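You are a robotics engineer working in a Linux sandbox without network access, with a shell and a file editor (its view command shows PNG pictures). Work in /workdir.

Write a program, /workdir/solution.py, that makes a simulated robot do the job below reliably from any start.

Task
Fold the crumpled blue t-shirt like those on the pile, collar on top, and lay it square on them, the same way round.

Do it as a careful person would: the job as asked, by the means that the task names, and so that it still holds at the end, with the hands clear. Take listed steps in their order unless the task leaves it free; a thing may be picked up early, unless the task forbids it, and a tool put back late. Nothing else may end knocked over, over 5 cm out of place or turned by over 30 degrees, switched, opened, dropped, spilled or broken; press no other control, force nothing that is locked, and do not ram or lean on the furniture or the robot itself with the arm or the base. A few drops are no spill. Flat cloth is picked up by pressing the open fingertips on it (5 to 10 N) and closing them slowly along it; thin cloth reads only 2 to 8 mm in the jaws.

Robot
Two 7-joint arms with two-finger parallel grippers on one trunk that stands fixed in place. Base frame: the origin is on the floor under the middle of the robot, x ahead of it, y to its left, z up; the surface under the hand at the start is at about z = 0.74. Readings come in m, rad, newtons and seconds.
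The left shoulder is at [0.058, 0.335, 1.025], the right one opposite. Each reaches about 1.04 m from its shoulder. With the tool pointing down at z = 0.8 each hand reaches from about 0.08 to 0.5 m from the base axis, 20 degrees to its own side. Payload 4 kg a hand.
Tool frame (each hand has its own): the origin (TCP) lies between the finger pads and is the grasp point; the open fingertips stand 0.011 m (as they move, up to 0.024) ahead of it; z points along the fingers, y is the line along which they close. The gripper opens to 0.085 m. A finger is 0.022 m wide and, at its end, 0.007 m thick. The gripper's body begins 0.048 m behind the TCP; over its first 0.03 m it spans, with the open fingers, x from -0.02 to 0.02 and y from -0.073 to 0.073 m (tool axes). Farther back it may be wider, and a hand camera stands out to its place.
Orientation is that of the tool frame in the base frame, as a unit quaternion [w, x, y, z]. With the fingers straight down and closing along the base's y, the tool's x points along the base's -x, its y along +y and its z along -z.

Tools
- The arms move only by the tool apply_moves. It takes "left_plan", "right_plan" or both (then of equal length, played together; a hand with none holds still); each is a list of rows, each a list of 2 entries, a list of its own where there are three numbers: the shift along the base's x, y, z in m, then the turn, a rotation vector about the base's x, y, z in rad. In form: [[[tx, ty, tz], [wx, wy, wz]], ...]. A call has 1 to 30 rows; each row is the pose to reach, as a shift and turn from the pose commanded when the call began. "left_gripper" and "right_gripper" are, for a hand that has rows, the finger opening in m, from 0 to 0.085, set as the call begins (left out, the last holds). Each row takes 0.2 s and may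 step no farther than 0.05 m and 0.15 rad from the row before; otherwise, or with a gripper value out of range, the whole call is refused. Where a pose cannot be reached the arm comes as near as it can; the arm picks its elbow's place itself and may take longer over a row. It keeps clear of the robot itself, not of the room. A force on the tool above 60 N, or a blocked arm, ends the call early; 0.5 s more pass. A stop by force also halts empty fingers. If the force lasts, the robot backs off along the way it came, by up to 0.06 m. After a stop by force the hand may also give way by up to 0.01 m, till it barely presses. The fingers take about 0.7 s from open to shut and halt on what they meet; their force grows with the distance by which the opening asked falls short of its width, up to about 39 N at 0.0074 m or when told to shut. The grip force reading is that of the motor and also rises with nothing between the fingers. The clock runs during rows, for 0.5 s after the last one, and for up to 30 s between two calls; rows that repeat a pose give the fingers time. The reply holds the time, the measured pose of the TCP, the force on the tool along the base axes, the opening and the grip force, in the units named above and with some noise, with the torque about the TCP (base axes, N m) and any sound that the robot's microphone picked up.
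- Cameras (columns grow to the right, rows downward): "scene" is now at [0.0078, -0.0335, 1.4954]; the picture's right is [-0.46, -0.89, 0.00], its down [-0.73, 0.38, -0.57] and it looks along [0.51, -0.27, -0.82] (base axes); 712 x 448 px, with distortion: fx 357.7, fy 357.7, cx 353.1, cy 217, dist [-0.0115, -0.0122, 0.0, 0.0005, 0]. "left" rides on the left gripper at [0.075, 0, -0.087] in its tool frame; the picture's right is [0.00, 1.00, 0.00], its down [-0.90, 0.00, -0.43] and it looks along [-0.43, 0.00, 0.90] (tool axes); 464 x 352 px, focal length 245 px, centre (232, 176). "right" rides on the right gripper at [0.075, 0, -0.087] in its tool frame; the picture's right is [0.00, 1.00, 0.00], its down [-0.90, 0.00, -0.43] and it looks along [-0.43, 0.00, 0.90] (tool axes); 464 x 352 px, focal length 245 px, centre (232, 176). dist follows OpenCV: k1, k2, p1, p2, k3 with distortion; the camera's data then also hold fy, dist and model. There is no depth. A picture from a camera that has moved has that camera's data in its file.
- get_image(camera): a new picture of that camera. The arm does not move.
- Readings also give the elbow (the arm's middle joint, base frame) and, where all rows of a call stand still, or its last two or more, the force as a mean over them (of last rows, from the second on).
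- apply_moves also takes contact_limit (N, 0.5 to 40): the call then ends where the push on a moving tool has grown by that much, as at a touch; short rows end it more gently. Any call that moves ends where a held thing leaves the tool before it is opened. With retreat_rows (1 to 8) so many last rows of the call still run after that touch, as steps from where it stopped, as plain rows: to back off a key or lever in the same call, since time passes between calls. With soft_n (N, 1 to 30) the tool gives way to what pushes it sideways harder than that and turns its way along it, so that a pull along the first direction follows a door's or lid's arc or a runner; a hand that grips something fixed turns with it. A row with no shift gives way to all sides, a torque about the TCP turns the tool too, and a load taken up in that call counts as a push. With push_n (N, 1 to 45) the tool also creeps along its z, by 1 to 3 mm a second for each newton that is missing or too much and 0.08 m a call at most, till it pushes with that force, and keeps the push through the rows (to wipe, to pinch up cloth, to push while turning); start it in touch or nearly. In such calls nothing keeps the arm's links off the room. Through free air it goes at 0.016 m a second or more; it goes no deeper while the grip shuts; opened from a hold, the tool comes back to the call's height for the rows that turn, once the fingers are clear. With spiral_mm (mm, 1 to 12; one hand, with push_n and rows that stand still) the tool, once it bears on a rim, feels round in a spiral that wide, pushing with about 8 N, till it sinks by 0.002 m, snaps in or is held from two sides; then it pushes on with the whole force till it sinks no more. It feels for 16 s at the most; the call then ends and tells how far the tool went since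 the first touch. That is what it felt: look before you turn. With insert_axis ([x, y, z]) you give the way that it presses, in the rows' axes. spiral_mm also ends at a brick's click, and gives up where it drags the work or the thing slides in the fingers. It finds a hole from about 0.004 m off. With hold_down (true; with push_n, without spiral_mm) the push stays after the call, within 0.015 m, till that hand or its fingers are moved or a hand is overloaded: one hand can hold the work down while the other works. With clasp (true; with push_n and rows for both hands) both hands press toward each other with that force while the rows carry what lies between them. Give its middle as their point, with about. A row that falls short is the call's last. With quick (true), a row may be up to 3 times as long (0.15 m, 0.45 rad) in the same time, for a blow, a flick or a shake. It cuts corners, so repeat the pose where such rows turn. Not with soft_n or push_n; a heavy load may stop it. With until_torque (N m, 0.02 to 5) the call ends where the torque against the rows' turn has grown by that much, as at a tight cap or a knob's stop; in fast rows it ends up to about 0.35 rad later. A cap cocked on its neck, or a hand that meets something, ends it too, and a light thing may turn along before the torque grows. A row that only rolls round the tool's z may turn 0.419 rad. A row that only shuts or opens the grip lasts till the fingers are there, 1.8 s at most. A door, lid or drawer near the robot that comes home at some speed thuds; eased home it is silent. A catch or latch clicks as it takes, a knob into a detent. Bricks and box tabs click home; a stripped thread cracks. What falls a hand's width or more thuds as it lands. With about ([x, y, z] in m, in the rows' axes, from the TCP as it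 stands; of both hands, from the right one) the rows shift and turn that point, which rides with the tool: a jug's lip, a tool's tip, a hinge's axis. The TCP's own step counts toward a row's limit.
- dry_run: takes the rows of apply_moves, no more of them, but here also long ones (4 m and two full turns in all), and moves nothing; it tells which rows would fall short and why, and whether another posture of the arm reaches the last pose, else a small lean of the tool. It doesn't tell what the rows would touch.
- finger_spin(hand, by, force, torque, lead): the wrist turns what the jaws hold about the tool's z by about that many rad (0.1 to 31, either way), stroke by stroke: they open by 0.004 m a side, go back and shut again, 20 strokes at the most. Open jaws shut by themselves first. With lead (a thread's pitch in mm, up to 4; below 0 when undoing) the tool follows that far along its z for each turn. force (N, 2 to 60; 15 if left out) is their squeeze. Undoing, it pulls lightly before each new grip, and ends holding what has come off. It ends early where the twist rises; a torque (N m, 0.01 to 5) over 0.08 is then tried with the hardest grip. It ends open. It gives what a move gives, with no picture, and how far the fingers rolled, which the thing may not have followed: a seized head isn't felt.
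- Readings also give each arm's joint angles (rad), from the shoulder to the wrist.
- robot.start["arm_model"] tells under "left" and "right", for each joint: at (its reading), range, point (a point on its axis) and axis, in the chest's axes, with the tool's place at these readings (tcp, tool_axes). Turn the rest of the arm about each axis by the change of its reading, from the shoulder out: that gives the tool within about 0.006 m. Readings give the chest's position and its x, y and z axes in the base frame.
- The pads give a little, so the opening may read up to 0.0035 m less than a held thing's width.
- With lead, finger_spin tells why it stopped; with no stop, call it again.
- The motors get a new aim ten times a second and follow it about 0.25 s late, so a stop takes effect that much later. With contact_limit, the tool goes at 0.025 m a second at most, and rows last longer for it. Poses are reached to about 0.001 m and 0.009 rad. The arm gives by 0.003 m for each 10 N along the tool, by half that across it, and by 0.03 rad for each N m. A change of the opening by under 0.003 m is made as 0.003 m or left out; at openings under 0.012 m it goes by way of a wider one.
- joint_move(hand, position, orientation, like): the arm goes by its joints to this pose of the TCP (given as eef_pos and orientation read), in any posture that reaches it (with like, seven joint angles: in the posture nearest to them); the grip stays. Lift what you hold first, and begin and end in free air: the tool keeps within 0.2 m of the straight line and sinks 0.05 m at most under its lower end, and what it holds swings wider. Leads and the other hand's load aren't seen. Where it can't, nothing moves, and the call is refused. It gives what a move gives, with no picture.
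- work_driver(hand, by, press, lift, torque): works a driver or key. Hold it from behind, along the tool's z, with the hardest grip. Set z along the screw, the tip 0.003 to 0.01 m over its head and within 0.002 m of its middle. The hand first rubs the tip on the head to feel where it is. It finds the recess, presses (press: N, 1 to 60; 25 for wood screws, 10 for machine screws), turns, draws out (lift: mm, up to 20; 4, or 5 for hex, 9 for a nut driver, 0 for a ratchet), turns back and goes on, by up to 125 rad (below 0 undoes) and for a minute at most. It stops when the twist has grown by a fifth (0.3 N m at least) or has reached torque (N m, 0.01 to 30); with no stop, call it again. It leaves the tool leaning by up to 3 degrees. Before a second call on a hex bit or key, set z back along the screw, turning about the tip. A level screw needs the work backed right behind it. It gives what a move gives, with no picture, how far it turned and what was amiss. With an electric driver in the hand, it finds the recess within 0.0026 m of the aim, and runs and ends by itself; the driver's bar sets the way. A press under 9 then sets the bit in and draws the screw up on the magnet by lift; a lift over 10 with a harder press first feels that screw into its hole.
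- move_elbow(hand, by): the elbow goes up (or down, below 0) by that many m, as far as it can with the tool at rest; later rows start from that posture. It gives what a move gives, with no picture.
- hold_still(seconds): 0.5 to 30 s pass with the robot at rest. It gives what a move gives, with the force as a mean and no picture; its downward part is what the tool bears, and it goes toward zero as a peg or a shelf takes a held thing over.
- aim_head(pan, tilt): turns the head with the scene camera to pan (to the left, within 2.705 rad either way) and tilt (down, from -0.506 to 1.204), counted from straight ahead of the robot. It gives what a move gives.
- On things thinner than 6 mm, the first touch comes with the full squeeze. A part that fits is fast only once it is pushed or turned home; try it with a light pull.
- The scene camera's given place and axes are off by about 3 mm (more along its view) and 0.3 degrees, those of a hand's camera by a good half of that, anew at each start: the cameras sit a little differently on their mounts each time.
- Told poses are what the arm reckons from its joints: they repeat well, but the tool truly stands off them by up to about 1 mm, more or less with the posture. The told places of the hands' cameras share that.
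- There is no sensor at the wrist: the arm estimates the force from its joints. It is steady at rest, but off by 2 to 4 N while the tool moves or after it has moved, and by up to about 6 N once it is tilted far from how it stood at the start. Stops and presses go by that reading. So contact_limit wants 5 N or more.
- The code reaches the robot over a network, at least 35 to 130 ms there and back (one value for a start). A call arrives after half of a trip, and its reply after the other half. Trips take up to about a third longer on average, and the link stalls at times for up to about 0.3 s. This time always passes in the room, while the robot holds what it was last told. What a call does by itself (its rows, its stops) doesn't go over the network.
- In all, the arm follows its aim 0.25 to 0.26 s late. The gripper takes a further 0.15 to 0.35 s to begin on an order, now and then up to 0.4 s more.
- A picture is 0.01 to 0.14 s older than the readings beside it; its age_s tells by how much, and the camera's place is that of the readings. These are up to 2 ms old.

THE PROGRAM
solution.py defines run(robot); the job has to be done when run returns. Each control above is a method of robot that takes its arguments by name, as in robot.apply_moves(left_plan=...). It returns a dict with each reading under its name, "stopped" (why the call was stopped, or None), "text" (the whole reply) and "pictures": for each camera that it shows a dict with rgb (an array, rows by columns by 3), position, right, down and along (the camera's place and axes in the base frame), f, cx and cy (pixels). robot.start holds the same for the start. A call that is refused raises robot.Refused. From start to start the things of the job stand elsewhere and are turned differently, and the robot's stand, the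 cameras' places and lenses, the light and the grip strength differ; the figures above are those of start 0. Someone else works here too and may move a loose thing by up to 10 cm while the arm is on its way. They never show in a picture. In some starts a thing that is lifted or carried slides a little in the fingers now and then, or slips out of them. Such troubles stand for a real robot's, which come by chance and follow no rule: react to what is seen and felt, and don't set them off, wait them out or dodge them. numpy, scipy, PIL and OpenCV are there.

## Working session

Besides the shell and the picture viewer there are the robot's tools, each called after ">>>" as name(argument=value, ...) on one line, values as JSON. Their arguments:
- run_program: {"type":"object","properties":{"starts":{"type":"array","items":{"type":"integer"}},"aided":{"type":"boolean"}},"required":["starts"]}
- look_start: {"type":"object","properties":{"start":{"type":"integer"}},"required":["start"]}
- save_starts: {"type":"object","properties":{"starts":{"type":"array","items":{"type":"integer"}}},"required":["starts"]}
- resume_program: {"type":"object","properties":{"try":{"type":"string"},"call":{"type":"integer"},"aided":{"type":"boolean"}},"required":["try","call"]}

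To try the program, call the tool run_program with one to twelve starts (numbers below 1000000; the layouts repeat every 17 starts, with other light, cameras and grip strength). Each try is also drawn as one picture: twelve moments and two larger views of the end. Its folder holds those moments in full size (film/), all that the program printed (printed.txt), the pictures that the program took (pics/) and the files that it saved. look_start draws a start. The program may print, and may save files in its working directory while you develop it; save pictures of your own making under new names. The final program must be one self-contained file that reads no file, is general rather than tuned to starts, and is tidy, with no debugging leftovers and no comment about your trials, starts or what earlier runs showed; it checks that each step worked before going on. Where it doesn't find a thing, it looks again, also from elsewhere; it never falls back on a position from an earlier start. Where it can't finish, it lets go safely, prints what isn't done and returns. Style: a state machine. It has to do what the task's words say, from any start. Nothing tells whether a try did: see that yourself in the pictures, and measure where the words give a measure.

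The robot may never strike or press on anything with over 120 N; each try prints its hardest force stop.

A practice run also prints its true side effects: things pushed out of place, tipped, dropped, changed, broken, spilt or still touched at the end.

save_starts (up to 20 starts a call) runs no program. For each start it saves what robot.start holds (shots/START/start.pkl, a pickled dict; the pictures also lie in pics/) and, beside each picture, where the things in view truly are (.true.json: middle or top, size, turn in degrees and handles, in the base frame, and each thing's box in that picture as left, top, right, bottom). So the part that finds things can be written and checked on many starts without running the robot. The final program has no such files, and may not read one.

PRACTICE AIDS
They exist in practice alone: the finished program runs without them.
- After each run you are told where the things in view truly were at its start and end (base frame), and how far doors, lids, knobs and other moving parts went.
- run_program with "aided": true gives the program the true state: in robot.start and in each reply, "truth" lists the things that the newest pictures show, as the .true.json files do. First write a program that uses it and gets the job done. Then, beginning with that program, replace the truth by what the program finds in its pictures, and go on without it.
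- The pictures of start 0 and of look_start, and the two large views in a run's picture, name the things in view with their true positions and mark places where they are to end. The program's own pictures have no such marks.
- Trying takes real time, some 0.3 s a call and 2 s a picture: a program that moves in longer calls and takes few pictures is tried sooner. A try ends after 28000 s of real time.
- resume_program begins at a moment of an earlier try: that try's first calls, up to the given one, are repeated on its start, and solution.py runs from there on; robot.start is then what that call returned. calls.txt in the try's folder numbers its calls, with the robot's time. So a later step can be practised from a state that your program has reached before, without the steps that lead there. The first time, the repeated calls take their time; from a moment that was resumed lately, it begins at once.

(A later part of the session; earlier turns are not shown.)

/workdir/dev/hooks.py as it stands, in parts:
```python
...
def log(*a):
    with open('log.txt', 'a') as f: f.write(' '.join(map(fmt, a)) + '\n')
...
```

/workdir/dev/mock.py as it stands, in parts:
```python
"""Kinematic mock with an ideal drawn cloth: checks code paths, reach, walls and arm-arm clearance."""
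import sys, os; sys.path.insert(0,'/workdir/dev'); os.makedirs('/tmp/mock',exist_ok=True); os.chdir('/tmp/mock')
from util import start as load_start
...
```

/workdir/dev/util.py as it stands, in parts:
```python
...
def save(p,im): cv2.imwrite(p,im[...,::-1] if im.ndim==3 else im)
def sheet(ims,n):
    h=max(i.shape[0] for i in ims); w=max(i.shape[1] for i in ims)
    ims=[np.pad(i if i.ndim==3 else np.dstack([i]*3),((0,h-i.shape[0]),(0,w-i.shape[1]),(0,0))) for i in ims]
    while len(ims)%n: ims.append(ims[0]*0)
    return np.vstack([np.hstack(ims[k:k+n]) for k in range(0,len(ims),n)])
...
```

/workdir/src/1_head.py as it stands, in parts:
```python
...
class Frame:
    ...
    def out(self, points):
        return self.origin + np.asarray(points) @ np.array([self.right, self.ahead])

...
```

```bash
cd /workdir; for k in 0 1 2 3 4 5 6 7 8 9 10 11; do echo "--- $k $(head -1 runs/006_start$k/log.txt | cut -c9-70)"; grep -E "=====|LENGTH|sleeve fit|MIDLAY|SIDE|SETBACK|INSPECT|Error" runs/006_start$k/log.txt | sed -e 's/===== //' -e 's/ call / #/' -e 's/\.0 wall / w/' | cut -c1-150 | tr '\n' ';' | cut -c1-1100; echo; done
```

```text
--- 0 {'stretch': 0, 'hem': 0, 'opening': 0.04, 'stroke': 0.03, 'rid
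survey #0 w0.0577;pick_up #13 w34.5022;sleeve fit <[ 1.086 -0.168] 192.1 [-1.  1. -1.]> 0.3375;take_lowest #20 w391.8613;LENGTH 0.3897 1.0;take_lowest #32 w806.1478;LENGTH 0.7289 2.0;spread #39 w919.2711;sleeve fit <[1.191 0.267] -151.2 [-1.  1. -1.]> 0.4675;pick_up #51 w1230.309;sleeve fit <[1.08  0.393] 221.4 [-1.  1. -1.]> 0.5175;take_lowest #60 w1422.9279;SETBACK could not take the lowest corner;pick_up #100 w1902.4743;sleeve fit <[ 0.529 -0.485] 58.8 [-1.  1. -1.]> 0.2925;take_lowest #107 w2170.2773;LENGTH 0.425 1.0;SETBACK stopped in row 8 (left hand): the held thing left the tool; the commanded pose is now the measured one;

--- 1 {'stretch': 0.01, 'hem': 1, 'opening': 0.05, 'stroke': 0.05, '
survey #0 w0.049;pick_up #13 w33.5277;sleeve fit <[0.652 0.037] 247.7 [-1.  1. -1.]> 0.275;take_lowest #20 w393.8921;LENGTH 0.397 1.0;take_lowest #32 w850.7962;LENGTH 0.6999 2.0;spread #43 w1022.1739;sleeve fit <[ 1.058 -0.166] 108.5 [-1.  1. -1.]> 0.2425;pick_up #55 w1364.6179;sleeve fit <[ 1.041 -0.178] 106.5 [-1.  1. -1.]> 0.5;take_lowest #64 w1626.0947;LENGTH 0.5263 1.0;take_lowest #76 w1943.1818;LENGTH 0.7131 2.0;spread #83 w2023.3536;sleeve fit <[0.941 0.552] -108.1 [-1.  1. -1.]> 0.28;pick_up #95 w2235.3431;sleeve fit <[1.082 0.446] 223.7 [-1.  1. -1.]> 0.5325;take_lowest #104 w2452.6895;LENGTH 0.6763 1.0;take_lowest #116 w2780.1756;LENGTH 0.7155 2.0;spread #123 w2921.4969;sleeve fit <[0.909 0.591] -104.9 [-1.  1. -1.]> 0.2825;pick_up #135 w3212.9068;sleeve fit <[ 0.625 -0.017] 50.0 [-1.  1. -1.]> 0.5175;take_lowest #144 w3450.387;

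--- 2 {'stretch': 0, 'hem': 1, 'opening': 0.04, 'stroke': 0.03, 'rid
survey #0 w0.0515;pick_up #13 w38.7751;sleeve fit <[ 0.796 -0.316] 110.0 [-1.  1. -1.]> 0.35;take_lowest #21 w457.1463;LENGTH 0.3693 1.0;take_lowest #34 w1013.0921;LENGTH 0.7458 2.0;spread #45 w1179.9303;sleeve fit <[1.137 0.103] 144.4 [-1.  1. -1.]> 0.6375;lay_out #59 w1715.0419;MIDLAY <[0.671 0.004] 90.0 [-1.  1. -1.]> <[ 0.927 -0.001] 107.4 [-1.  1. -1.]> 0.395 print 0.0;take_near_side #77 w2075.6936;SETBACK the shirt does not lie open;pick_up #80 w2080.7921;sleeve fit <[0.658 0.687] 253.3 [-1.  1. -1.]> 0.3575;take_lowest #91 w2429.0863;LENGTH 0.4442 1.0;take_lowest #102 w2727.8267;LENGTH 0.6843 2.0;spread #135 w3133.0348;sleeve fit <[0.904 0.655] -112.1 [-1.  1. -1.]> 0.76;pick_up #149 w3398.6794;

--- 3 {'stretch': 0.01, 'hem': 0, 'opening': 0.04, 'stroke': 0.05, '
survey #0 w0.0512;pick_up #13 w32.495;sleeve fit <[ 0.741 -0.668] 79.9 [-1.  1. -1.]> 0.235;take_lowest #20 w399.1439;LENGTH 0.4082 1.0;take_lowest #32 w834.6052;LENGTH 0.7194 2.0;spread #39 w962.8053;sleeve fit <[ 1.102 -0.247] 116.7 [-1.  1. -1.]> 0.265;pick_up #51 w1261.0503;sleeve fit <[1.358 0.171] 184.6 [-1.  1. -1.]> 0.5775;take_lowest #64 w1670.0636;LENGTH 0.7305 2.0;spread #73 w1772.1221;sleeve fit <[ 1.105 -0.138] 134.3 [-1.  1. -1.]> 0.6725;lay_out #89 w2145.308;MIDLAY <[ 0.784 -0.214] 90.0 [-1.  1. -1.]> <[ 0.972 -0.171] 99.6 [-1.  1. -1.]> 0.4775 print 0.0;take_near_side #105 w2451.3105;SIDE <[ 0.956 -0.19 ] 94.8 [-1.     0.021 -1.   ]> flaw 0.1142 crease off -0.1177 print 0.0 clean 0.0 [[-0.2109, 0.0131], [-0.3361, 0.4351]];lay_out #115 w2560.3045;MIDLAY <[ 0.784 -0.214] 90.0 [-1.  1. -1.]> <[ 0.901 -0.335] 80.6 [-1.  1. -1.]> 0.4575 print 0.0;take_near_side #131 w2863.7436;SETBACK the shirt does not lie open;pick_up #134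 w2868.5168;sleeve fit <[ 0.74  -0.214] 93.1 [-1.  1. -1.]> 0.5275;take_lowest #144 w3162.2102;LENGTH 0.5438 1.0;take_lowest #154 w3414.9558;

--- 4 {'stretch': 0, 'hem': 2, 'opening': 0.04, 'stroke': 0.05, 'rid
survey #0 w0.0588;pick_up #13 w32.8789;sleeve fit <[ 0.658 -0.087] 291.3 [-1.  1. -1.]> 0.2225;take_lowest #20 w444.4067;LENGTH 0.4063 1.0;take_lowest #32 w897.008;LENGTH 0.7398 2.0;spread #43 w1084.4037;sleeve fit <[ 1.174 -0.274] 140.9 [-1.  1. -1.]> 0.4875;pick_up #55 w1311.6143;sleeve fit <[ 1.047 -0.273] 144.4 [-1.  1. -1.]> 0.445;take_lowest #64 w1675.6052;LENGTH 0.4357 1.0;take_lowest #76 w2024.9818;LENGTH 0.749 2.0;spread #89 w2165.1788;sleeve fit <[1.056 0.288] -120.6 [-1.  1. -1.]> 0.3225;pick_up #101 w2448.2319;sleeve fit <[1.108 0.237] 226.4 [-1.  1. -1.]> 0.5775;take_lowest #110 w2664.0954;LENGTH 0.4289 1.0;take_lowest #132 w2983.8595;LENGTH 0.7397 2.0;spread #139 w3052.9023;sleeve fit <[ 1.181 -0.223] 151.2 [-1.  1. -1.]> 0.4675;pick_up #151 w3262.8828;sleeve fit <[ 1.203 -0.17 ] 165.9 [-1.  1. -1.]> 0.6175;take_lowest #160 w3529.6384;

--- 5 {'stretch': 0, 'hem': 1, 'opening': 0.05, 'stroke': 0.03, 'rid
survey #0 w0.0529;pick_up #14 w36.2854;sleeve fit <[ 0.636 -0.411] 257.8 [-1.  1. -1.]> 0.245;take_lowest #21 w553.3917;LENGTH 0.3824 1.0;take_lowest #33 w1157.7015;LENGTH 0.7508 2.0;spread #44 w1310.5775;sleeve fit <[1.007 0.002] -130.0 [-1.  1. -1.]> 0.7475;lay_out #58 w1768.2732;MIDLAY <[0.672 0.115] -90.0 [-1.  1. -1.]> <[0.807 0.156] -87.0 [-1.  1. -1.]> 0.6525 print 0.0;take_near_side #76 w2096.2796;SIDE <[0.813 0.146] -88.2 [-0.018  1.    -1.   ]> flaw 0.0636 crease off -0.1201 print 0.0 clean 0.0 [[0.2281, 0.0119], [0.3632, 0.4904]];lay_out #86 w2233.3444;MIDLAY <[0.672 0.115] -90.0 [-1.  1. -1.]> <[0.795 0.113] -88.1 [-1.  1. -1.]> 0.6 print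 0.0;take_near_side #102 w2562.5291;SIDE <[0.797 0.103] -90.0 [-0.052  1.    -1.   ]> flaw 0.1242 crease off -0.0861 print 0.0004 clean 1.0 [[0.234, 0.0033], [0.3342, 0.4583]];lay_out #112 w2706.5001;MIDLAY <[0.672 0.115] -90.0 [-1.  1. -1.]> <[0.751 0.113] -71.9 [-1.  1. -1.]> 0.405 print 0.0;take_near_side #128 w2999.0918;SIDE <[0.807 0.093] -87.9 [-0.032  1.    -1.   ]> flaw 0.1058 crease off -0.1068 print 0.0 clean 1.0 [[0.2638, 0.043

--- 6 {'stretch': 0.01, 'hem': 1, 'opening': 0.04, 'stroke': 0.05, '
survey #0 w0.0516;pick_up #13 w36.4721;sleeve fit <[ 0.947 -0.052] 183.6 [-1.  1. -1.]> 0.3025;take_lowest #20 w392.8197;LENGTH 0.363 1.0;take_lowest #32 w897.3488;LENGTH 0.729 2.0;spread #41 w1116.5402;sleeve fit <[1.134 0.023] 141.6 [-1.  1. -1.]> 0.5475;pick_up #53 w1392.8705;sleeve fit <[1.134 0.025] 141.7 [-1.  1. -1.]> 0.6625;take_lowest #64 w1754.5332;LENGTH 0.7144 2.0;spread #73 w1905.541;sleeve fit <[ 1.099 -0.022] 137.6 [-1.  1. -1.]> 0.6225;lay_out #88 w2291.0281;MIDLAY <[ 0.671 -0.059] 90.0 [-1.  1. -1.]> <[ 0.939 -0.04 ] 107.6 [-1.  1. -1.]> 0.38 print 0.0;take_near_side #106 w2687.5653;SETBACK the shirt does not lie open;pick_up #109 w2693.0431;sleeve fit <[ 0.949 -0.099] 104.2 [-1.  1. -1.]> 0.34;take_lowest #118 w2966.1693;LENGTH 0.5963 1.0;take_lowest #131 w3294.0234;LENGTH 0.7601 2.0;spread #145 w3457.6519;

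--- 7 {'stretch': 0.01, 'hem': 2, 'opening': 0.04, 'stroke': 0.03, '
survey #0 w0.0471;pick_up #13 w33.2829;sleeve fit <[ 1.138 -0.416] 194.1 [-1.  1. -1.]> 0.32;take_lowest #20 w430.5372;LENGTH 0.385 1.0;take_lowest #32 w872.2142;LENGTH 0.7188 2.0;spread #56 w1176.6472;sleeve fit <[ 1.164 -0.364] 131.9 [-1.  1. -1.]> 0.495;pick_up #68 w1493.4742;sleeve fit <[0.62  0.008] 336.3 [-1.  1. -1.]> 0.6425;take_lowest #77 w1793.511;LENGTH 0.4222 1.0;take_lowest #89 w2173.0929;LENGTH 0.7593 2.0;spread #98 w2307.3643;sleeve fit <[1.183 0.101] -134.2 [-1.  1. -1.]> 0.535;pick_up #110 w2571.3677;sleeve fit <[1.164 0.134] 229.4 [-1.  1. -1.]> 0.6325;take_lowest #121 w2852.6142;LENGTH 0.699 2.0;spread #136 w3003.5973;sleeve fit <[1.13  0.105] -139.6 [-1.  1. -1.]> 0.7725;lay_out #150 w3371.7825;

--- 8 {'stretch': -0.005, 'hem': 2, 'opening': 0.05, 'stroke': 0.05,
survey #0 w0.0495;pick_up #13 w42.4197;sleeve fit <[ 0.935 -0.719] 116.1 [-1.  1. -1.]> 0.325;take_lowest #20 w600.061;LENGTH 0.4155 1.0;take_lowest #32 w1069.7912;LENGTH 0.7563 2.0;spread #46 w1273.2044;sleeve fit <[ 1.137 -0.373] 135.9 [-1.  1. -1.]> 0.4875;pick_up #58 w1730.5916;sleeve fit <[ 0.388 -0.814] 49.4 [-1.  1. -1.]> 0.44;pick_up #68 w1807.6601;sleeve fit <[ 0.39  -0.819] 50.9 [-1.  1. -1.]> 0.3925;take_lowest #75 w2005.5686;LENGTH 0.4649 1.0;take_lowest #85 w2251.2408;LENGTH 0.774 2.0;spread #94 w2351.0009;sleeve fit <[1.063 0.067] -137.4 [-1.  1. -1.]> 0.7325;lay_out #108 w2785.2749;MIDLAY <[0.684 0.173] -90.0 [-1.  1. -1.]> <[0.736 0.216] -82.5 [-1.  1. -1.]> 0.65 print 0.0;take_near_side #124 w3094.7611;SIDE <[0.757 0.177] -85.9 [-0.067  1.    -1.   ]> flaw 0.1091 crease off -0.072 print 0.0 clean 0.0 [[0.2544, 0.0212], [0.3541, 0.4728]];lay_out #134 w3226.1376;MIDLAY <[0.684 0.173] -90.0 [-1.  1. -1.]> <[0.741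 0.245] -79.8 [-1.  1. -1.]> 0.535 print 0.0002;take_near_side #150 w3499.6735;

--- 9 {'stretch': -0.005, 'hem': 0, 'opening': 0.05, 'stroke': 0.05,
survey #0 w0.0368;pick_up #14 w36.9423;sleeve fit <[ 0.597 -0.945] 85.8 [-1.  1. -1.]> 0.185;take_lowest #22 w438.4863;LENGTH 0.4296 1.0;take_lowest #34 w867.5156;LENGTH 0.7289 2.0;spread #48 w1105.942;sleeve fit <[0.948 0.226] -109.4 [-1.  1. -1.]> 0.3925;pick_up #60 w1370.1594;sleeve fit <[ 0.628 -0.024] 312.8 [-1.  1. -1.]> 0.5925;take_lowest #69 w1723.8443;LENGTH 0.4011 1.0;take_lowest #83 w2052.9851;LENGTH 0.7482 2.0;spread #97 w2249.3546;sleeve fit <[0.988 0.067] -126.3 [-1.  1. -1.]> 0.6825;lay_out #111 w2626.7322;MIDLAY <[0.673 0.162] -90.0 [-1.  1. -1.]> <[0.752 0.196] -83.0 [-1.  1. -1.]> 0.665 print 0.0;take_near_side #127 w2908.4349;SIDE <[0.771 0.159] -86.7 [-0.055  1.    -1.   ]> flaw 0.1044 crease off -0.0819 print 0.0 clean 0.0 [[0.2366, 0.0007], [0.3525, 0.4924]];lay_out #137 w3038.3105;MIDLAY <[0.673 0.162] -90.0 [-1.  1. -1.]> <[0.788 0.192] -89.1 [-1.  1. -1.]> 0.605 print 0.0002;take_near_side #153 w3297.0945;SIDE <[0.79  0.164] -90.5 [-0.066  1.    -1.   ]> flaw 0.1042 crease off -0.0708 print 0.0003 clean 1.0 [[0.2349, 0.0008], [0.3434, 0.4817]];lay_out #163 w3

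--- 10 {'stretch': 0, 'hem': 2, 'opening': 0.05, 'stroke': 0.05, 'rid
survey #0 w0.0502;pick_up #13 w34.269;sleeve fit <[ 0.466 -0.28 ] 321.3 [-1.  1. -1.]> 0.2875;take_lowest #20 w459.7537;LENGTH 0.4143 1.0;take_lowest #34 w1021.6083;LENGTH 0.7636 2.0;spread #43 w1203.9027;sleeve fit <[1.307 0.004] -157.0 [-1.  1. -1.]> 0.3525;pick_up #55 w1530.247;sleeve fit <[ 1.33  -0.128] 171.7 [-1.  1. -1.]> 0.5025;take_lowest #64 w1796.3965;LENGTH 0.4031 1.0;take_lowest #76 w2083.1893;LENGTH 0.7678 2.0;spread #87 w2211.255;sleeve fit <[ 1.22  -0.318] 137.3 [-1.  1. -1.]> 0.505;pick_up #99 w2472.7683;sleeve fit <[ 1.189 -0.37 ] 130.9 [-1.  1. -1.]> 0.46;take_lowest #108 w2742.3241;LENGTH 0.6876 1.0;take_lowest #123 w3102.6548;LENGTH 0.737 2.0;spread #132 w3205.4785;sleeve fit <[1.247 0.086] -139.9 [-1.  1. -1.]> 0.44;pick_up #144 w3409.7768;

--- 11 {'stretch': 0, 'hem': 0, 'opening': 0.05, 'stroke': 0.05, 'rid
survey #0 w0.0465;pick_up #13 w33.089;sleeve fit <[ 0.557 -0.801] 75.1 [-1.  1. -1.]> 0.2225;take_lowest #21 w513.7633;LENGTH 0.413 1.0;take_lowest #33 w954.1118;LENGTH 0.7313 2.0;spread #42 w1077.2743;sleeve fit <[0.918 0.29 ] -96.1 [-1.  1. -1.]> 0.3;pick_up #54 w1321.8707;sleeve fit <[ 0.633 -0.317] 41.3 [-1.  1. -1.]> 0.4825;take_lowest #63 w1620.4403;LENGTH 0.5029 1.0;take_lowest #73 w1962.0623;LENGTH 0.784 2.0;spread #82 w2067.4164;sleeve fit <[1.201 0.037] -147.3 [-1.  1. -1.]> 0.4125;pick_up #94 w2321.0238;sleeve fit <[1.068 0.107] 211.0 [-1.  1. -1.]> 0.36;take_lowest #103 w2605.6165;SETBACK could not take the lowest corner;pick_up #131 w2860.6853;sleeve fit <[0.717 0.014] 248.0 [-1.  1. -1.]> 0.29;take_lowest #138 w3164.8387;LENGTH 0.2673 1.0;take_lowest #156 w3582.4404;
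```

View /workdir/runs/006_start9/film.png

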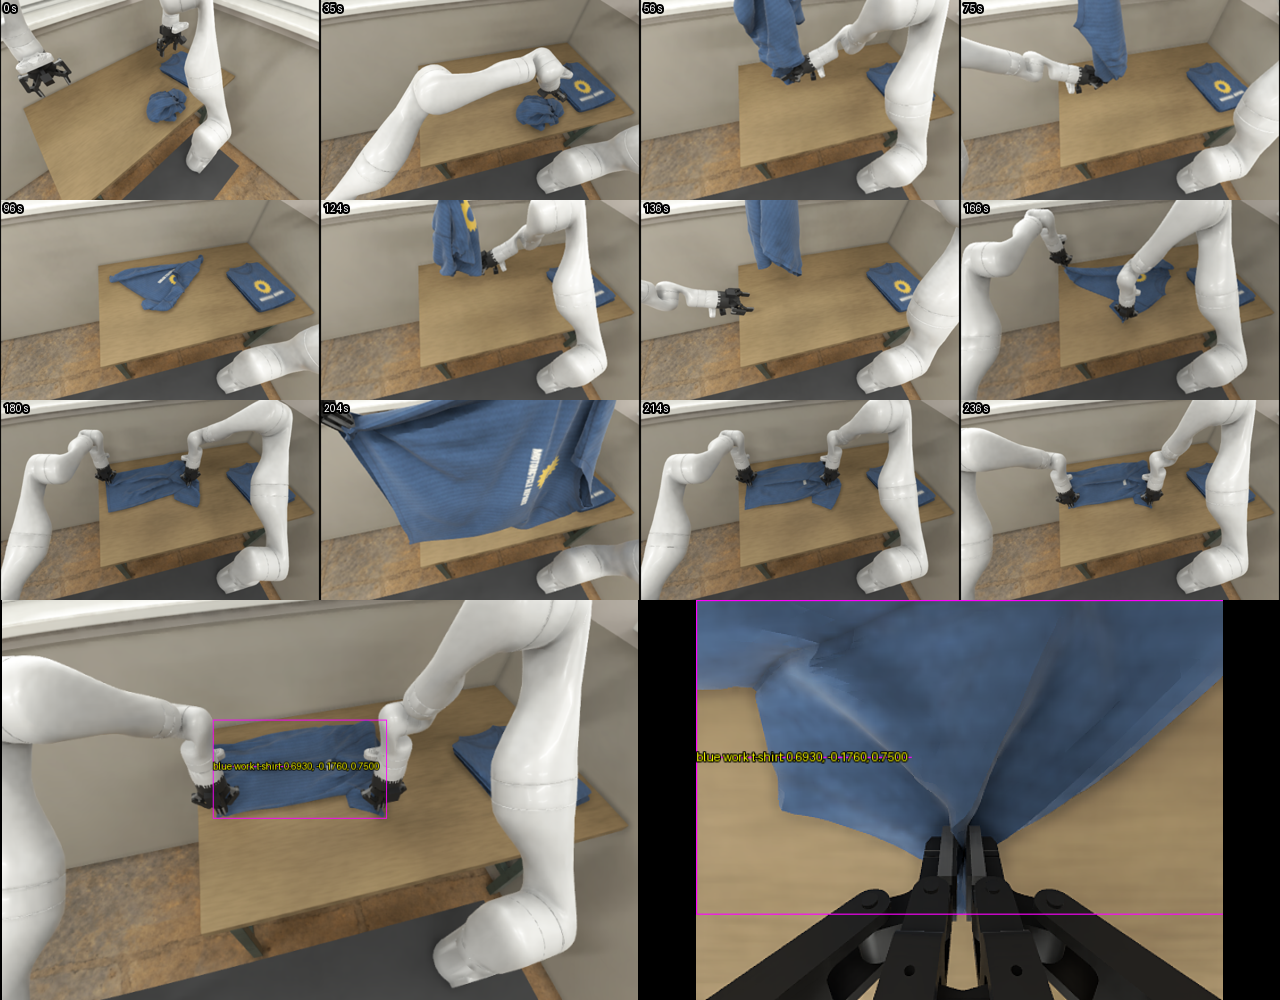

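```bash
cd /workdir && sed -n '/===== lay_out call 137/,$p' runs/006_start9/log.txt | cut -c1-260; ls runs/006_start9/pics | tail -30 | grep png | tr '\n' ' '; ls runs/006_start9/*.png | xargs -n1 basename | tr '\n' ' '
```

```text
===== lay_out call 137.0 wall 3038.3105
 #138 apply_moves l15,r15 real 64 t=204.4 | [0.298 0.131 0.633] F[0.5, -1.9, -2.6] w0.0034 e0.37 | [ 0.299 -0.342  0.749] F[1.5, -0.5, -0.8] w0.0046 e-0.33 
 #139 hold_still  real 14 t=205.5 | [0.299 0.131 0.633] F[0.2, -1.9, -3.0] w0.0034 e0.37 | [ 0.299 -0.342  0.748] F[0.2, 0.0, -0.5] w0.0046 e-0.33 
 #140 pic scene {'centre': [0.323, -0.176, 1.185], 'top_z': 1.51, 'own_corners': [[0.289, 0.133, 1.353], [0.322, 0.173, 0.965], [0.384, -0.336, 0.836], [0.288, -0.343, 1.48]], 'neck': [0.254, -0.359, 1.174]}
 #141 apply_moves l19,r19 real 73 t=210.8 | [0.801 0.131 0.143] F[-0.3, -0.8, -0.8] w0.0034 e0.25 | [ 0.817 -0.342  0.257] F[-0.1, 0.0, -0.9] w0.0046 e-0.34 
 #142 pic scene {'centre': [0.726, -0.177, 0.797], 'top_z': 1.016, 'own_corners': [[0.789, 0.137, 0.866], [0.58, 0.171, 0.742], [0.471, -0.31, 0.741], [0.804, -0.343, 0.992]], 'neck': [0.708, -0.413, 0.755]}
MIDLAY <[0.673 0.162] -90.0 [-1.  1. -1.]> <[0.788 0.192] -89.1 [-1.  1. -1.]> 0.605 print 0.0002
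 #143 apply_moves l8,r8 real 49 t=214.2 | [0.726 0.13  0.012] F[0.2, -0.8, -0.2] w0.0034 e0.23 | [ 0.612 -0.347  0.011] F[0.9, 0.8, -1.1] w0.0046 e-0.34 
 #144 pic scene {'centre': [0.694, -0.178, 0.75], 'top_z': 0.79, 'own_corners': [[0.712, 0.139, 0.744], [0.58, 0.171, 0.742], [0.471, -0.31, 0.741], [0.599, -0.348, 0.753]], 'neck': [0.694, -0.409, 0.758]}
 #145 pic left 
 #146 pic right 
 #147 apply_moves l1,r1 real 16 t=215.6 | [0.726 0.13  0.012] F[0.1, -0.7, -0.5] w0.0296 e0.23 | [ 0.613 -0.346  0.01 ] F[0.6, -0.1, -1.1] w0.03 e-0.34 
 #148 pic scene {'centre': [0.694, -0.178, 0.75], 'top_z': 0.79, 'own_corners': [[0.712, 0.14, 0.745], [0.58, 0.171, 0.742], [0.471, -0.31, 0.741], [0.599, -0.355, 0.748]], 'neck': [0.695, -0.411, 0.757]}
 #149 pic left 
 #150 pic right 
 #151 apply_moves l4,r4 real 17 t=217.3 | [0.726 0.131 0.133] F[-0.2, 0.9, -0.8] w0.0296 e0.24 | [ 0.613 -0.347  0.133] F[-0.7, 0.7, -0.3] w0.0304 e-0.34 
 #152 joint_move  real 4 t=221.1 | [0.558 0.329 0.619] F[0.9, -0.5, -0.8] w0.0296 e0.33 | [ 0.613 -0.346  0.132] F[-1.1, 1.3, -0.3] w0.0304 e-0.34 
 #153 joint_move  real 3 t=223.9 | [0.558 0.329 0.619] F[0.3, 0.3, -1.6] w0.0296 e0.33 | [ 0.559 -0.329  0.62 ] F[-1.3, 0.3, -0.4] w0.0304 e-0.34 
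===== take_near_side call 153.0 wall 3297.0945
 #154 pic scene {'centre': [0.694, -0.178, 0.75], 'top_z': 0.79, 'own_corners': [[0.712, 0.14, 0.745], [0.58, 0.171, 0.742], [0.471, -0.31, 0.741], [0.601, -0.353, 0.749]], 'neck': [0.695, -0.411, 0.757]}
SIDE <[0.79  0.164] -90.5 [-0.066  1.    -1.   ]> flaw 0.1042 crease off -0.0708 print 0.0003 clean 1.0 [[0.2349, 0.0008], [0.3434, 0.4817]]
 #155 apply_moves l8,r8 real 3 t=227.3 | [0.569 0.133 0.083] F[-0.7, 0.6, -0.4] w0.0498 e0.25 | [ 0.474 -0.309  0.081] F[0.5, 0.2, -1.3] w0.0505 e-0.33 
 #156 pic left 
 #157 pic right 
 #158 pic scene {'centre': [0.694, -0.178, 0.75], 'top_z': 0.79, 'own_corners': [[0.712, 0.14, 0.745], [0.58, 0.171, 0.742], [0.471, -0.31, 0.741], [0.601, -0.353, 0.749]], 'neck': [0.695, -0.411, 0.757]}
 #159 apply_moves l3,r3 real 16 t=229.6 | [0.568 0.133 0.002] F[-0.7, -1.2, -0.3] w0.0502 e0.23 | [ 0.475 -0.31   0.003] F[0.1, 1.4, 1.3] w0.0505 e-0.32 
 #160 apply_moves l2,r2 real 13 t=230.5 | [0.569 0.133 0.002] F[-2.6, -0.1, 6.6] w0.0505 e0.23 | [ 0.475 -0.309  0.002] F[-0.4, 0.6, 5.7] w0.0509 e-0.33 
 #161 apply_moves l1,r1 real 95 t=236.1 | [0.57  0.132 0.005] F[1.3, -1.3, 6.2] w0.0046 e0.23 | [ 0.476 -0.308  0.006] F[-0.6, 1.8, 5.9] w0.0034 e-0.33 
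 #162 pic left 
 #163 pic right 
===== lay_out call 163.0 wall 3432.9084
END wall 3432.9092
154_right.png 158_scene.png 160_scene.png 162_scene.png 163_left.png 164_right.png 166_scene.png 167_left.png 168_right.png 172_scene.png 174_left.png 175_right.png 176_scene.png 180_left.png 181_right.png film.png v010_close.png v013_close.png v014_pile.png v015_sleeve.png v052_sleeve.png v061_sleeve.png v101_sleeve.png v116_midlay.png v128_side.png v142_midlay.png v154_side.png 
```

```bash
cd /workdir && cat > dev/pics.py <<'E'
"""helpers: map call numbers to picture files"""
import re, glob, cv2, numpy as np, sys
sys.path.insert(0,'/workdir/dev')
from util import *
def index(run):
    """list of (call, state, camera, path) for get_image calls"""
    d=f'/workdir/runs/{run}'; out=[]; st=None; k=0
    for l in open(d+'/log.txt'):
        if l.startswith('====='): st=l.split()[1]; k+=1
        m=re.match(r' #(\d+) pic (\w+)',l)
        if m: out.append([int(m[1]),st,k,m[2]])
    files=[f for f in sorted(glob.glob(d+'/pics/*.png'))]
    files=files[len(files)-len(out):]
    return [o+[f] for o,f in zip(out,files)]
def lab(im,t):
    im=np.ascontiguousarray(im); cv2.putText(im,t,(3,14),0,0.5,(0,0,0),3); cv2.putText(im,t,(3,14),0,0.5,(255,255,0),1); return im
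def rd(f,s=1.0,t=None):
    im=cv2.imread(f)[...,::-1]
    if s!=1: im=cv2.resize(im,None,fx=s,fy=s,interpolation=cv2.INTER_AREA)
    return lab(im,t) if t else im
E
python - <<'E'
import sys; sys.path.insert(0,'dev')
from pics import *
ims=[]
for k in (9,5,8):
    I=index(f'006_start{k}')
    for n in sorted({i[2] for i in I if i[1]=='lay_out'})[:2]:
        P=[i for i in I if i[2]==n and i[3]=='scene'][:2]+[i for i in I if i[2]==n+1 and i[3]=='scene'][:1]
        ims+=[rd(p[4],0.62,f'{k} #{p[0]}') for p in P]
save('/tmp/a.png',sheet(ims,3))
E
```

```text
(no output)
```

View /tmp/a.png

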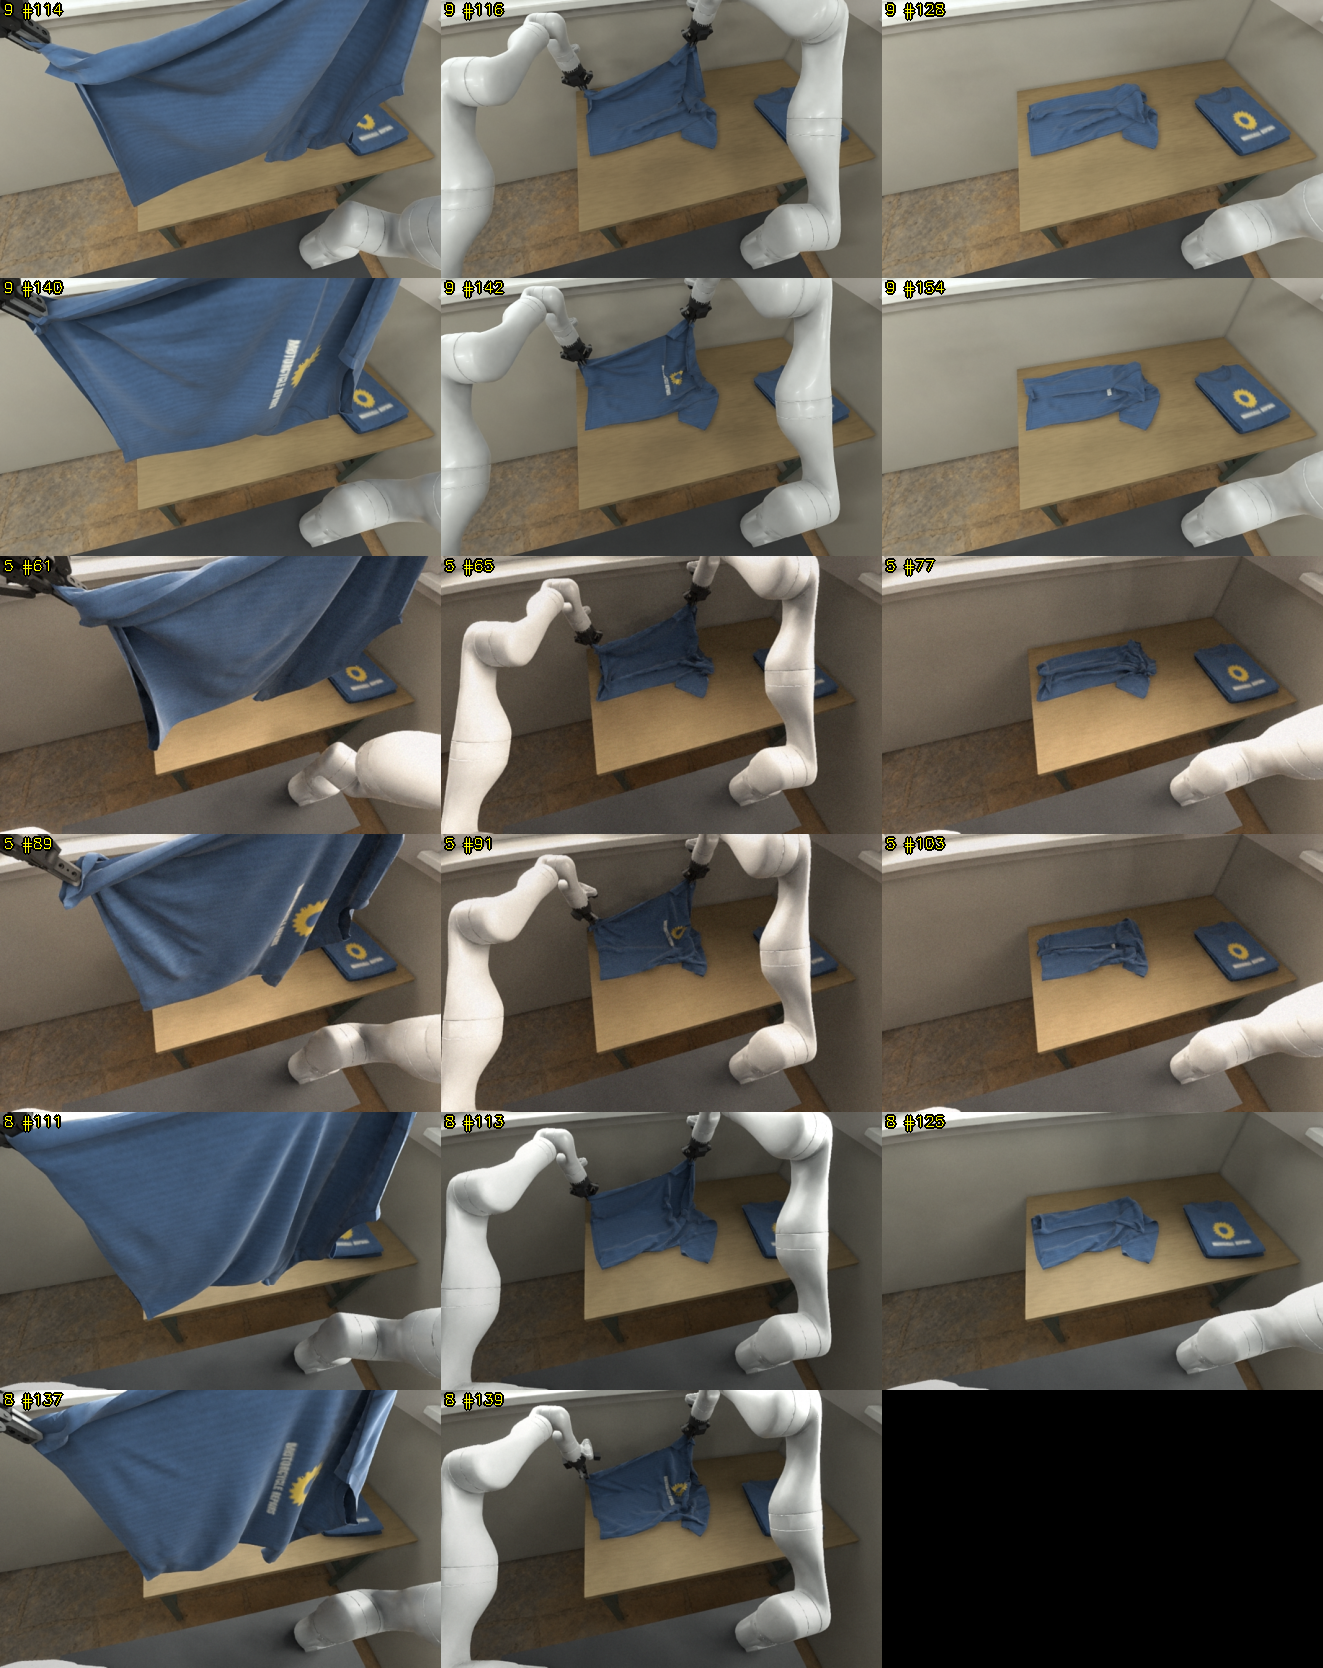

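```bash
cd /workdir && python - <<'E'
import sys; sys.path.insert(0,'dev')
from pics import *
ims=[]
for k in range(12):
    I=index(f'006_start{k}')
    for n in sorted({i[2] for i in I if i[1]=='spread'}):
        P=[i for i in I if i[2]==n and i[3]=='scene'][1:2]
        ims+=[lab(rd(p[4])[30:300,150:520],f'{k} #{p[0]}') for p in P]
save('/tmp/a.png',sheet(ims,5)); print(len(ims))
E
```

```text
26
```

View /tmp/a.png

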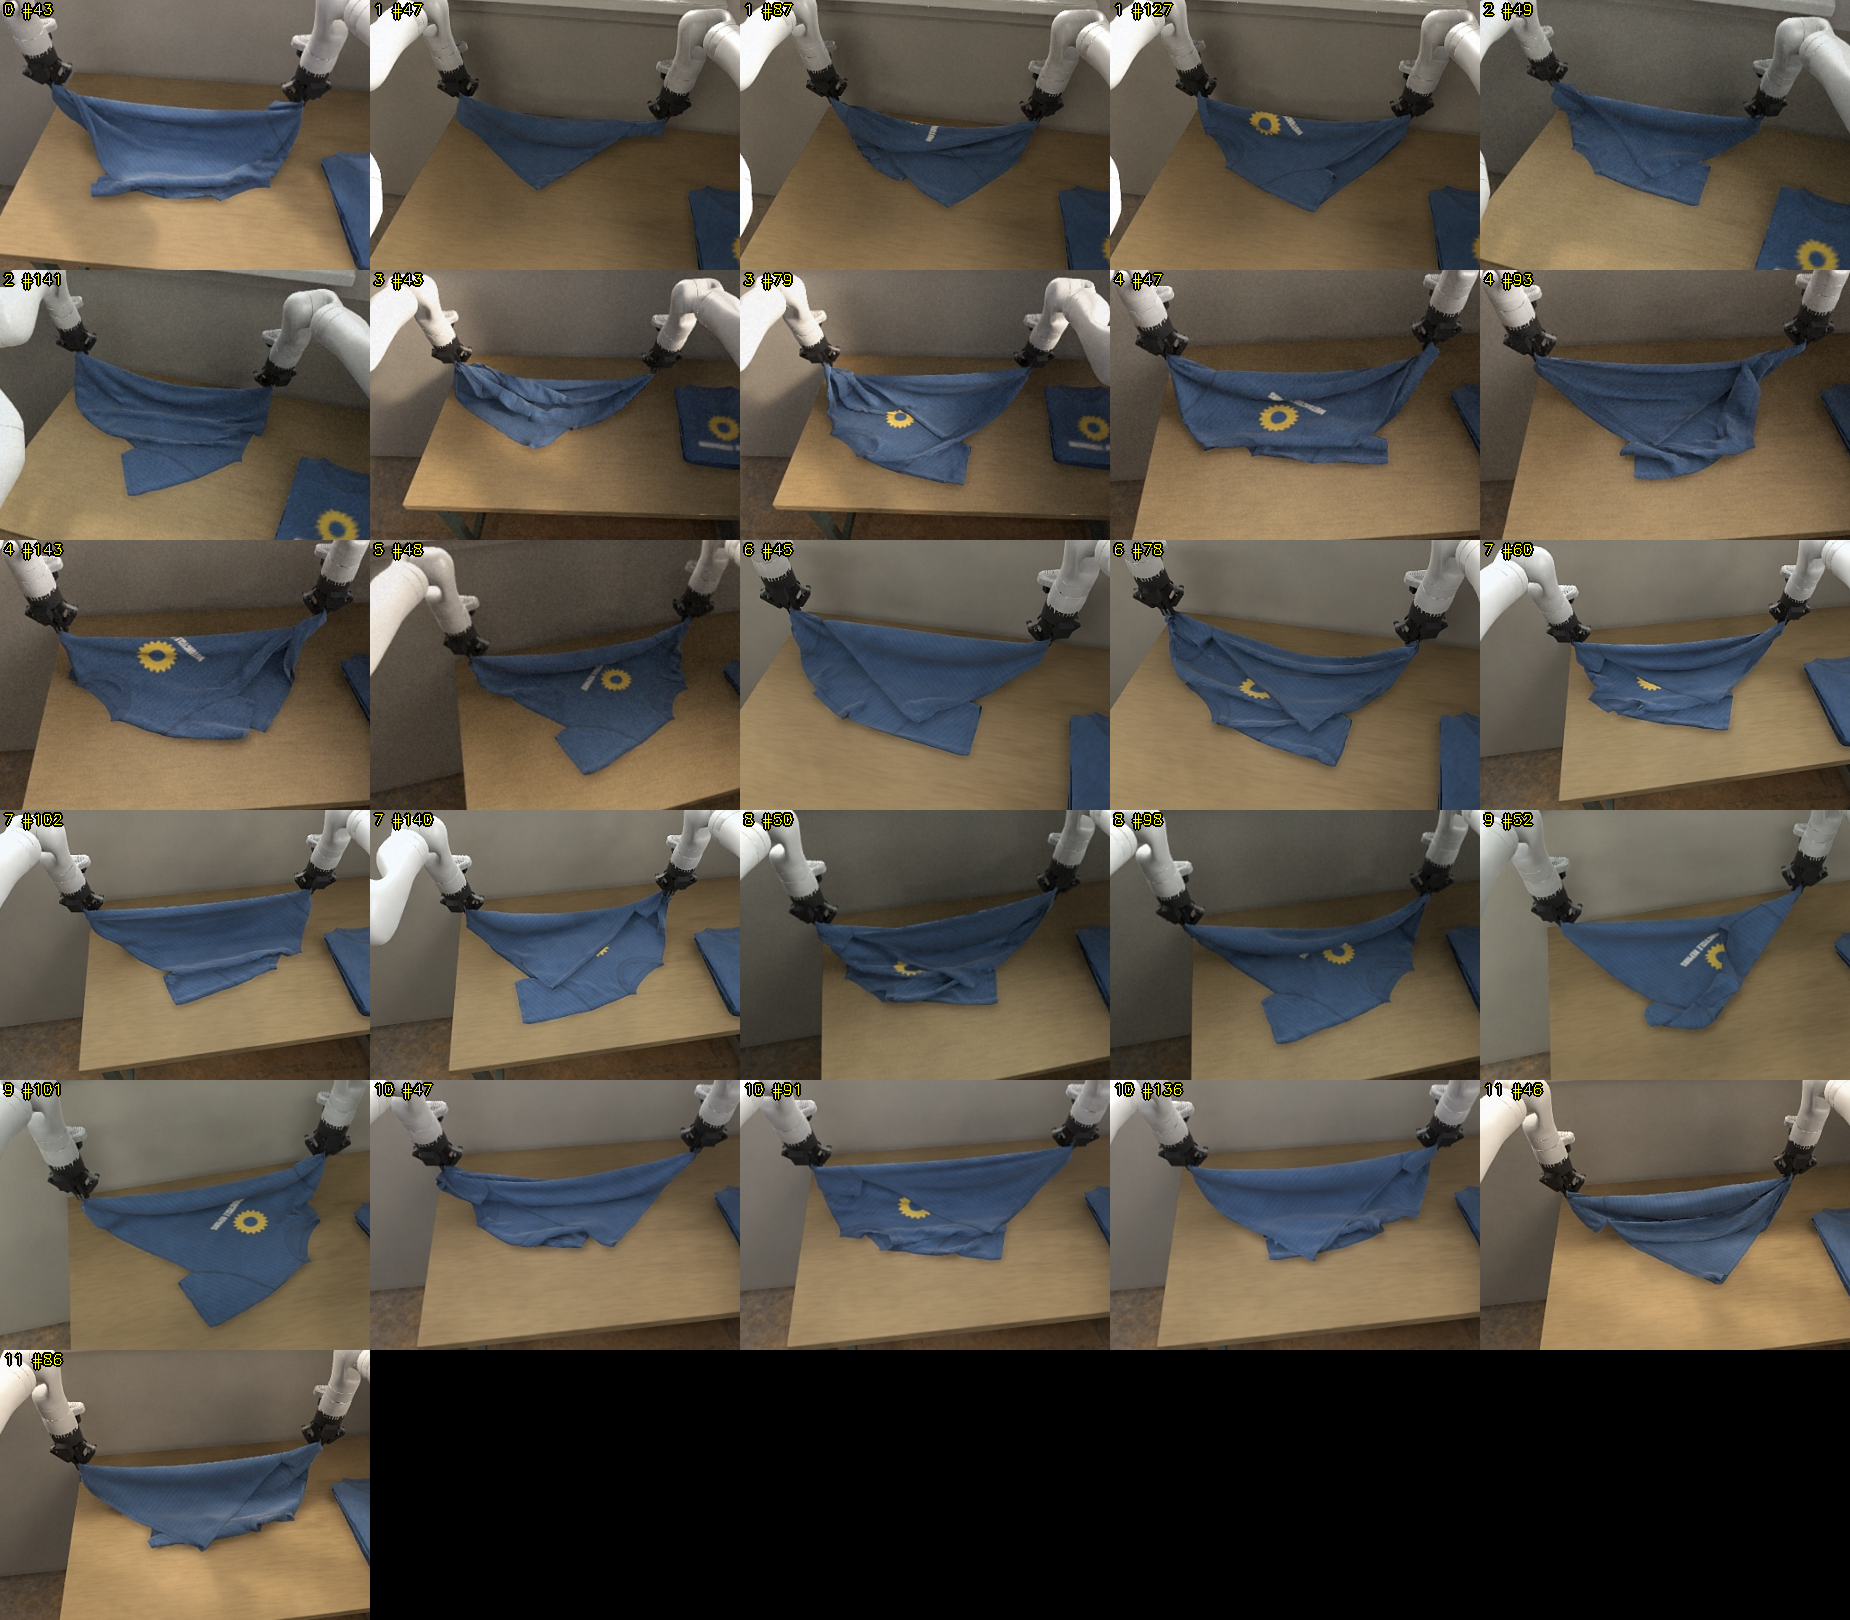

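```bash
cd /workdir && which gcc g++ cc clang tcc rustc go; python -c "import numba" 2>&1 | tail -1; cat > dev/held.py <<'E'
import re,sys,numpy as np
for run in sys.argv[1:]:
    out=[]; tips=None; tr=None
    for l in open(f'/workdir/runs/{run}/log.txt'):
        m=re.findall(r'\| \[([^\]]*)\] F\S+ \S+ \S+ w(\S+)',l)
        if len(m)==2: tips=[np.array(a.split(),float)+[0,0,.74] for a,_ in m]; w=[float(b)*1000 for _,b in m]
        if 'own_corners' in l: tr=eval(l[l.index('{'):]); n=l.split()[0]
        if l.startswith('LENGTH'):
            P=np.array(tr['own_corners']+[tr['neck']]); s=n
            for t,ww,h in sorted(zip(tips,w,'LR'),key=lambda t:-t[0][2]):
                d=np.linalg.norm(P-t,axis=1); s+=f" {h}:{['H0','H1','S0','S1','N'][d.argmin()]}@{d.min()*100:.0f}(w{ww:.0f})"
            out.append(s+' '+l.split()[1][:4])
        if l.startswith('===== spread'): out.append('SPREAD\n     ')
    print(run,' | '.join(out))
E
python dev/held.py 006_start{0,1,2,3,4,5,6,7,8,9,10,11}
```

```text
ModuleNotFoundError: No module named 'numba'
006_start0 #28 R:H1@1(w10) L:H0@3(w3) 0.38 | #38 L:H0@3(w3) R:S0@2(w4) 0.72 | SPREAD
      | #131 R:S1@12(w8) L:H1@6(w1) 0.42
006_start1 #28 R:H1@0(w10) L:S1@1(w5) 0.39 | #42 L:S1@1(w5) R:S0@2(w3) 0.69 | SPREAD
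      | #72 R:H1@27(w2) L:N@3(w4) 0.52 | #82 L:N@6(w4) R:H1@9(w4) 0.71 | SPREAD
      | #112 R:H0@10(w2) L:S0@6(w4) 0.67 | #122 L:S0@6(w4) R:H0@3(w4) 0.71 | SPREAD
     
006_start2 #29 R:H1@1(w9) L:S1@3(w4) 0.36 | #44 L:S1@2(w4) R:H1@3(w2) 0.74 | SPREAD
      | #97 R:S0@14(w4) L:H0@7(w3) 0.44 | #134 L:H0@12(w3) R:S0@4(w1) 0.68 | SPREAD
     
006_start3 #28 R:H1@3(w10) L:S1@4(w3) 0.40 | #38 L:S1@4(w3) R:S0@5(w2) 0.71 | SPREAD
      | #72 L:S0@2(w4) R:H0@3(w2) 0.73 | SPREAD
      | #150 R:S0@17(w3) L:H0@4(w6) 0.54
006_start4 #28 L:H1@4(w14) R:H0@3(w4) 0.40 | #42 R:H0@3(w3) L:S0@3(w4) 0.73 | SPREAD
      | #72 L:H1@4(w6) R:S0@3(w3) 0.43 | #88 R:S0@3(w3) L:H0@2(w3) 0.74 | SPREAD
      | #128 L:H1@10(w4) R:H0@3(w3) 0.42 | #138 R:H0@2(w3) L:S0@11(w3) 0.73 | SPREAD
     
006_start5 #29 L:H1@3(w12) R:S1@5(w2) 0.38 | #43 R:S1@5(w2) L:H1@2(w2) 0.75 | SPREAD
     
006_start6 #28 R:H1@1(w8) L:S1@1(w4) 0.36 | #40 L:S1@1(w3) R:H1@4(w3) 0.72 | SPREAD
      | #72 L:S0@2(w4) R:H0@3(w4) 0.71 | SPREAD
      | #126 R:S1@12(w4) L:H1@2(w4) 0.59 | #144 L:H1@2(w3) R:S1@3(w5) 0.76 | SPREAD
     
006_start7 #28 L:H1@4(w13) R:H0@6(w2) 0.38 | #55 R:H0@6(w2) L:S0@5(w4) 0.71 | SPREAD
      | #85 L:H1@9(w5) R:S0@3(w5) 0.42 | #97 R:S0@3(w5) L:H0@3(w2) 0.75 | SPREAD
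      | #135 R:S1@2(w4) L:H1@4(w3) 0.69 | SPREAD
     
006_start8 #28 L:H1@4(w13) R:H0@4(w2) 0.41 | #45 R:H0@4(w2) L:S0@5(w4) 0.75 | SPREAD
      | #81 L:H1@19(w3) R:S1@5(w2) 0.46 | #93 R:S1@5(w2) L:H1@2(w2) 0.77 | SPREAD
     
006_start9 #30 L:H1@2(w9) R:S1@4(w4) 0.42 | #47 R:S1@4(w4) L:H1@4(w3) 0.72 | SPREAD
      | #79 L:H0@8(w6) R:S1@2(w3) 0.40 | #96 R:S1@2(w3) L:H1@3(w3) 0.74 | SPREAD
     
006_start10 #30 L:H1@3(w11) R:H0@3(w2) 0.41 | #42 R:H0@3(w2) L:S0@2(w6) 0.76 | SPREAD
      | #72 L:H1@17(w4) R:H0@2(w3) 0.40 | #86 R:H0@3(w2) L:S0@2(w3) 0.76 | SPREAD
      | #119 L:H1@10(w2) R:S1@6(w4) 0.68 | #131 R:S1@6(w3) L:H1@3(w2) 0.73 | SPREAD
     
006_start11 #29 L:H1@2(w11) R:S1@3(w3) 0.41 | #41 R:S1@4(w2) L:S0@2(w2) 0.73 | SPREAD
      | #69 L:H1@14(w4) R:S1@3(w6) 0.50 | #81 R:S1@4(w5) L:H1@3(w2) 0.78 | SPREAD
      | #152 L:H0@16(w12) R:S1@2(w7) 0.26which: no gcc in (/usr/local/sbin:/usr/local/bin:/usr/sbin:/usr/bin:/sbin:/bin)
which: no g++ in (/usr/local/sbin:/usr/local/bin:/usr/sbin:/usr/bin:/sbin:/bin)
which: no cc in (/usr/local/sbin:/usr/local/bin:/usr/sbin:/usr/bin:/sbin:/bin)
which: no clang in (/usr/local/sbin:/usr/local/bin:/usr/sbin:/usr/bin:/sbin:/bin)
which: no tcc in (/usr/local/sbin:/usr/local/bin:/usr/sbin:/usr/bin:/sbin:/bin)
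which: no rustc in (/usr/local/sbin:/usr/local/bin:/usr/sbin:/usr/bin:/sbin:/bin)
which: no go in (/usr/local/sbin:/usr/local/bin:/usr/sbin:/usr/bin:/sbin:/bin)
```

```bash
cd /workdir && ls runs | tr '\n' ' '; ls runs/004_start0/pics | grep png | tr '\n' ' '
```

```text
002_start1 003_start0 003_start1 003_start12 003_start2 003_start3 003_start6 004_start0 004_start1 004_start11 004_start12 004_start14 004_start15 004_start16 004_start3 004_start5 004_start6 004_start8 004_start9 005_start0 005_start1 005_start10 005_start11 005_start2 005_start3 005_start4 005_start5 005_start6 005_start7 005_start8 005_start9 006_start0 006_start1 006_start10 006_start11 006_start2 006_start3 006_start4 006_start5 006_start6 006_start7 006_start8 006_start9 000_left.png 000_right.png 000_scene.png 006_scene.png 007_left.png 008_right.png 021_scene.png 022_left.png 
```

```bash
cd /workdir && python - <<'E'
import sys; sys.path.insert(0,'dev')
from pics import *
ims=[]
for d in sorted(glob.glob('runs/004_*')):
    F=sorted(glob.glob(d+'/pics/*scene.png'))
    if len(F)>8:
        print(d,len(F)); ims+=[rd(f,0.55,d[9:]+' '+f[-13:-10]) for f in F[-4:]]
save('/tmp/a.png',sheet(ims,4))
E
```

```text
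runs/004_start6 11
```

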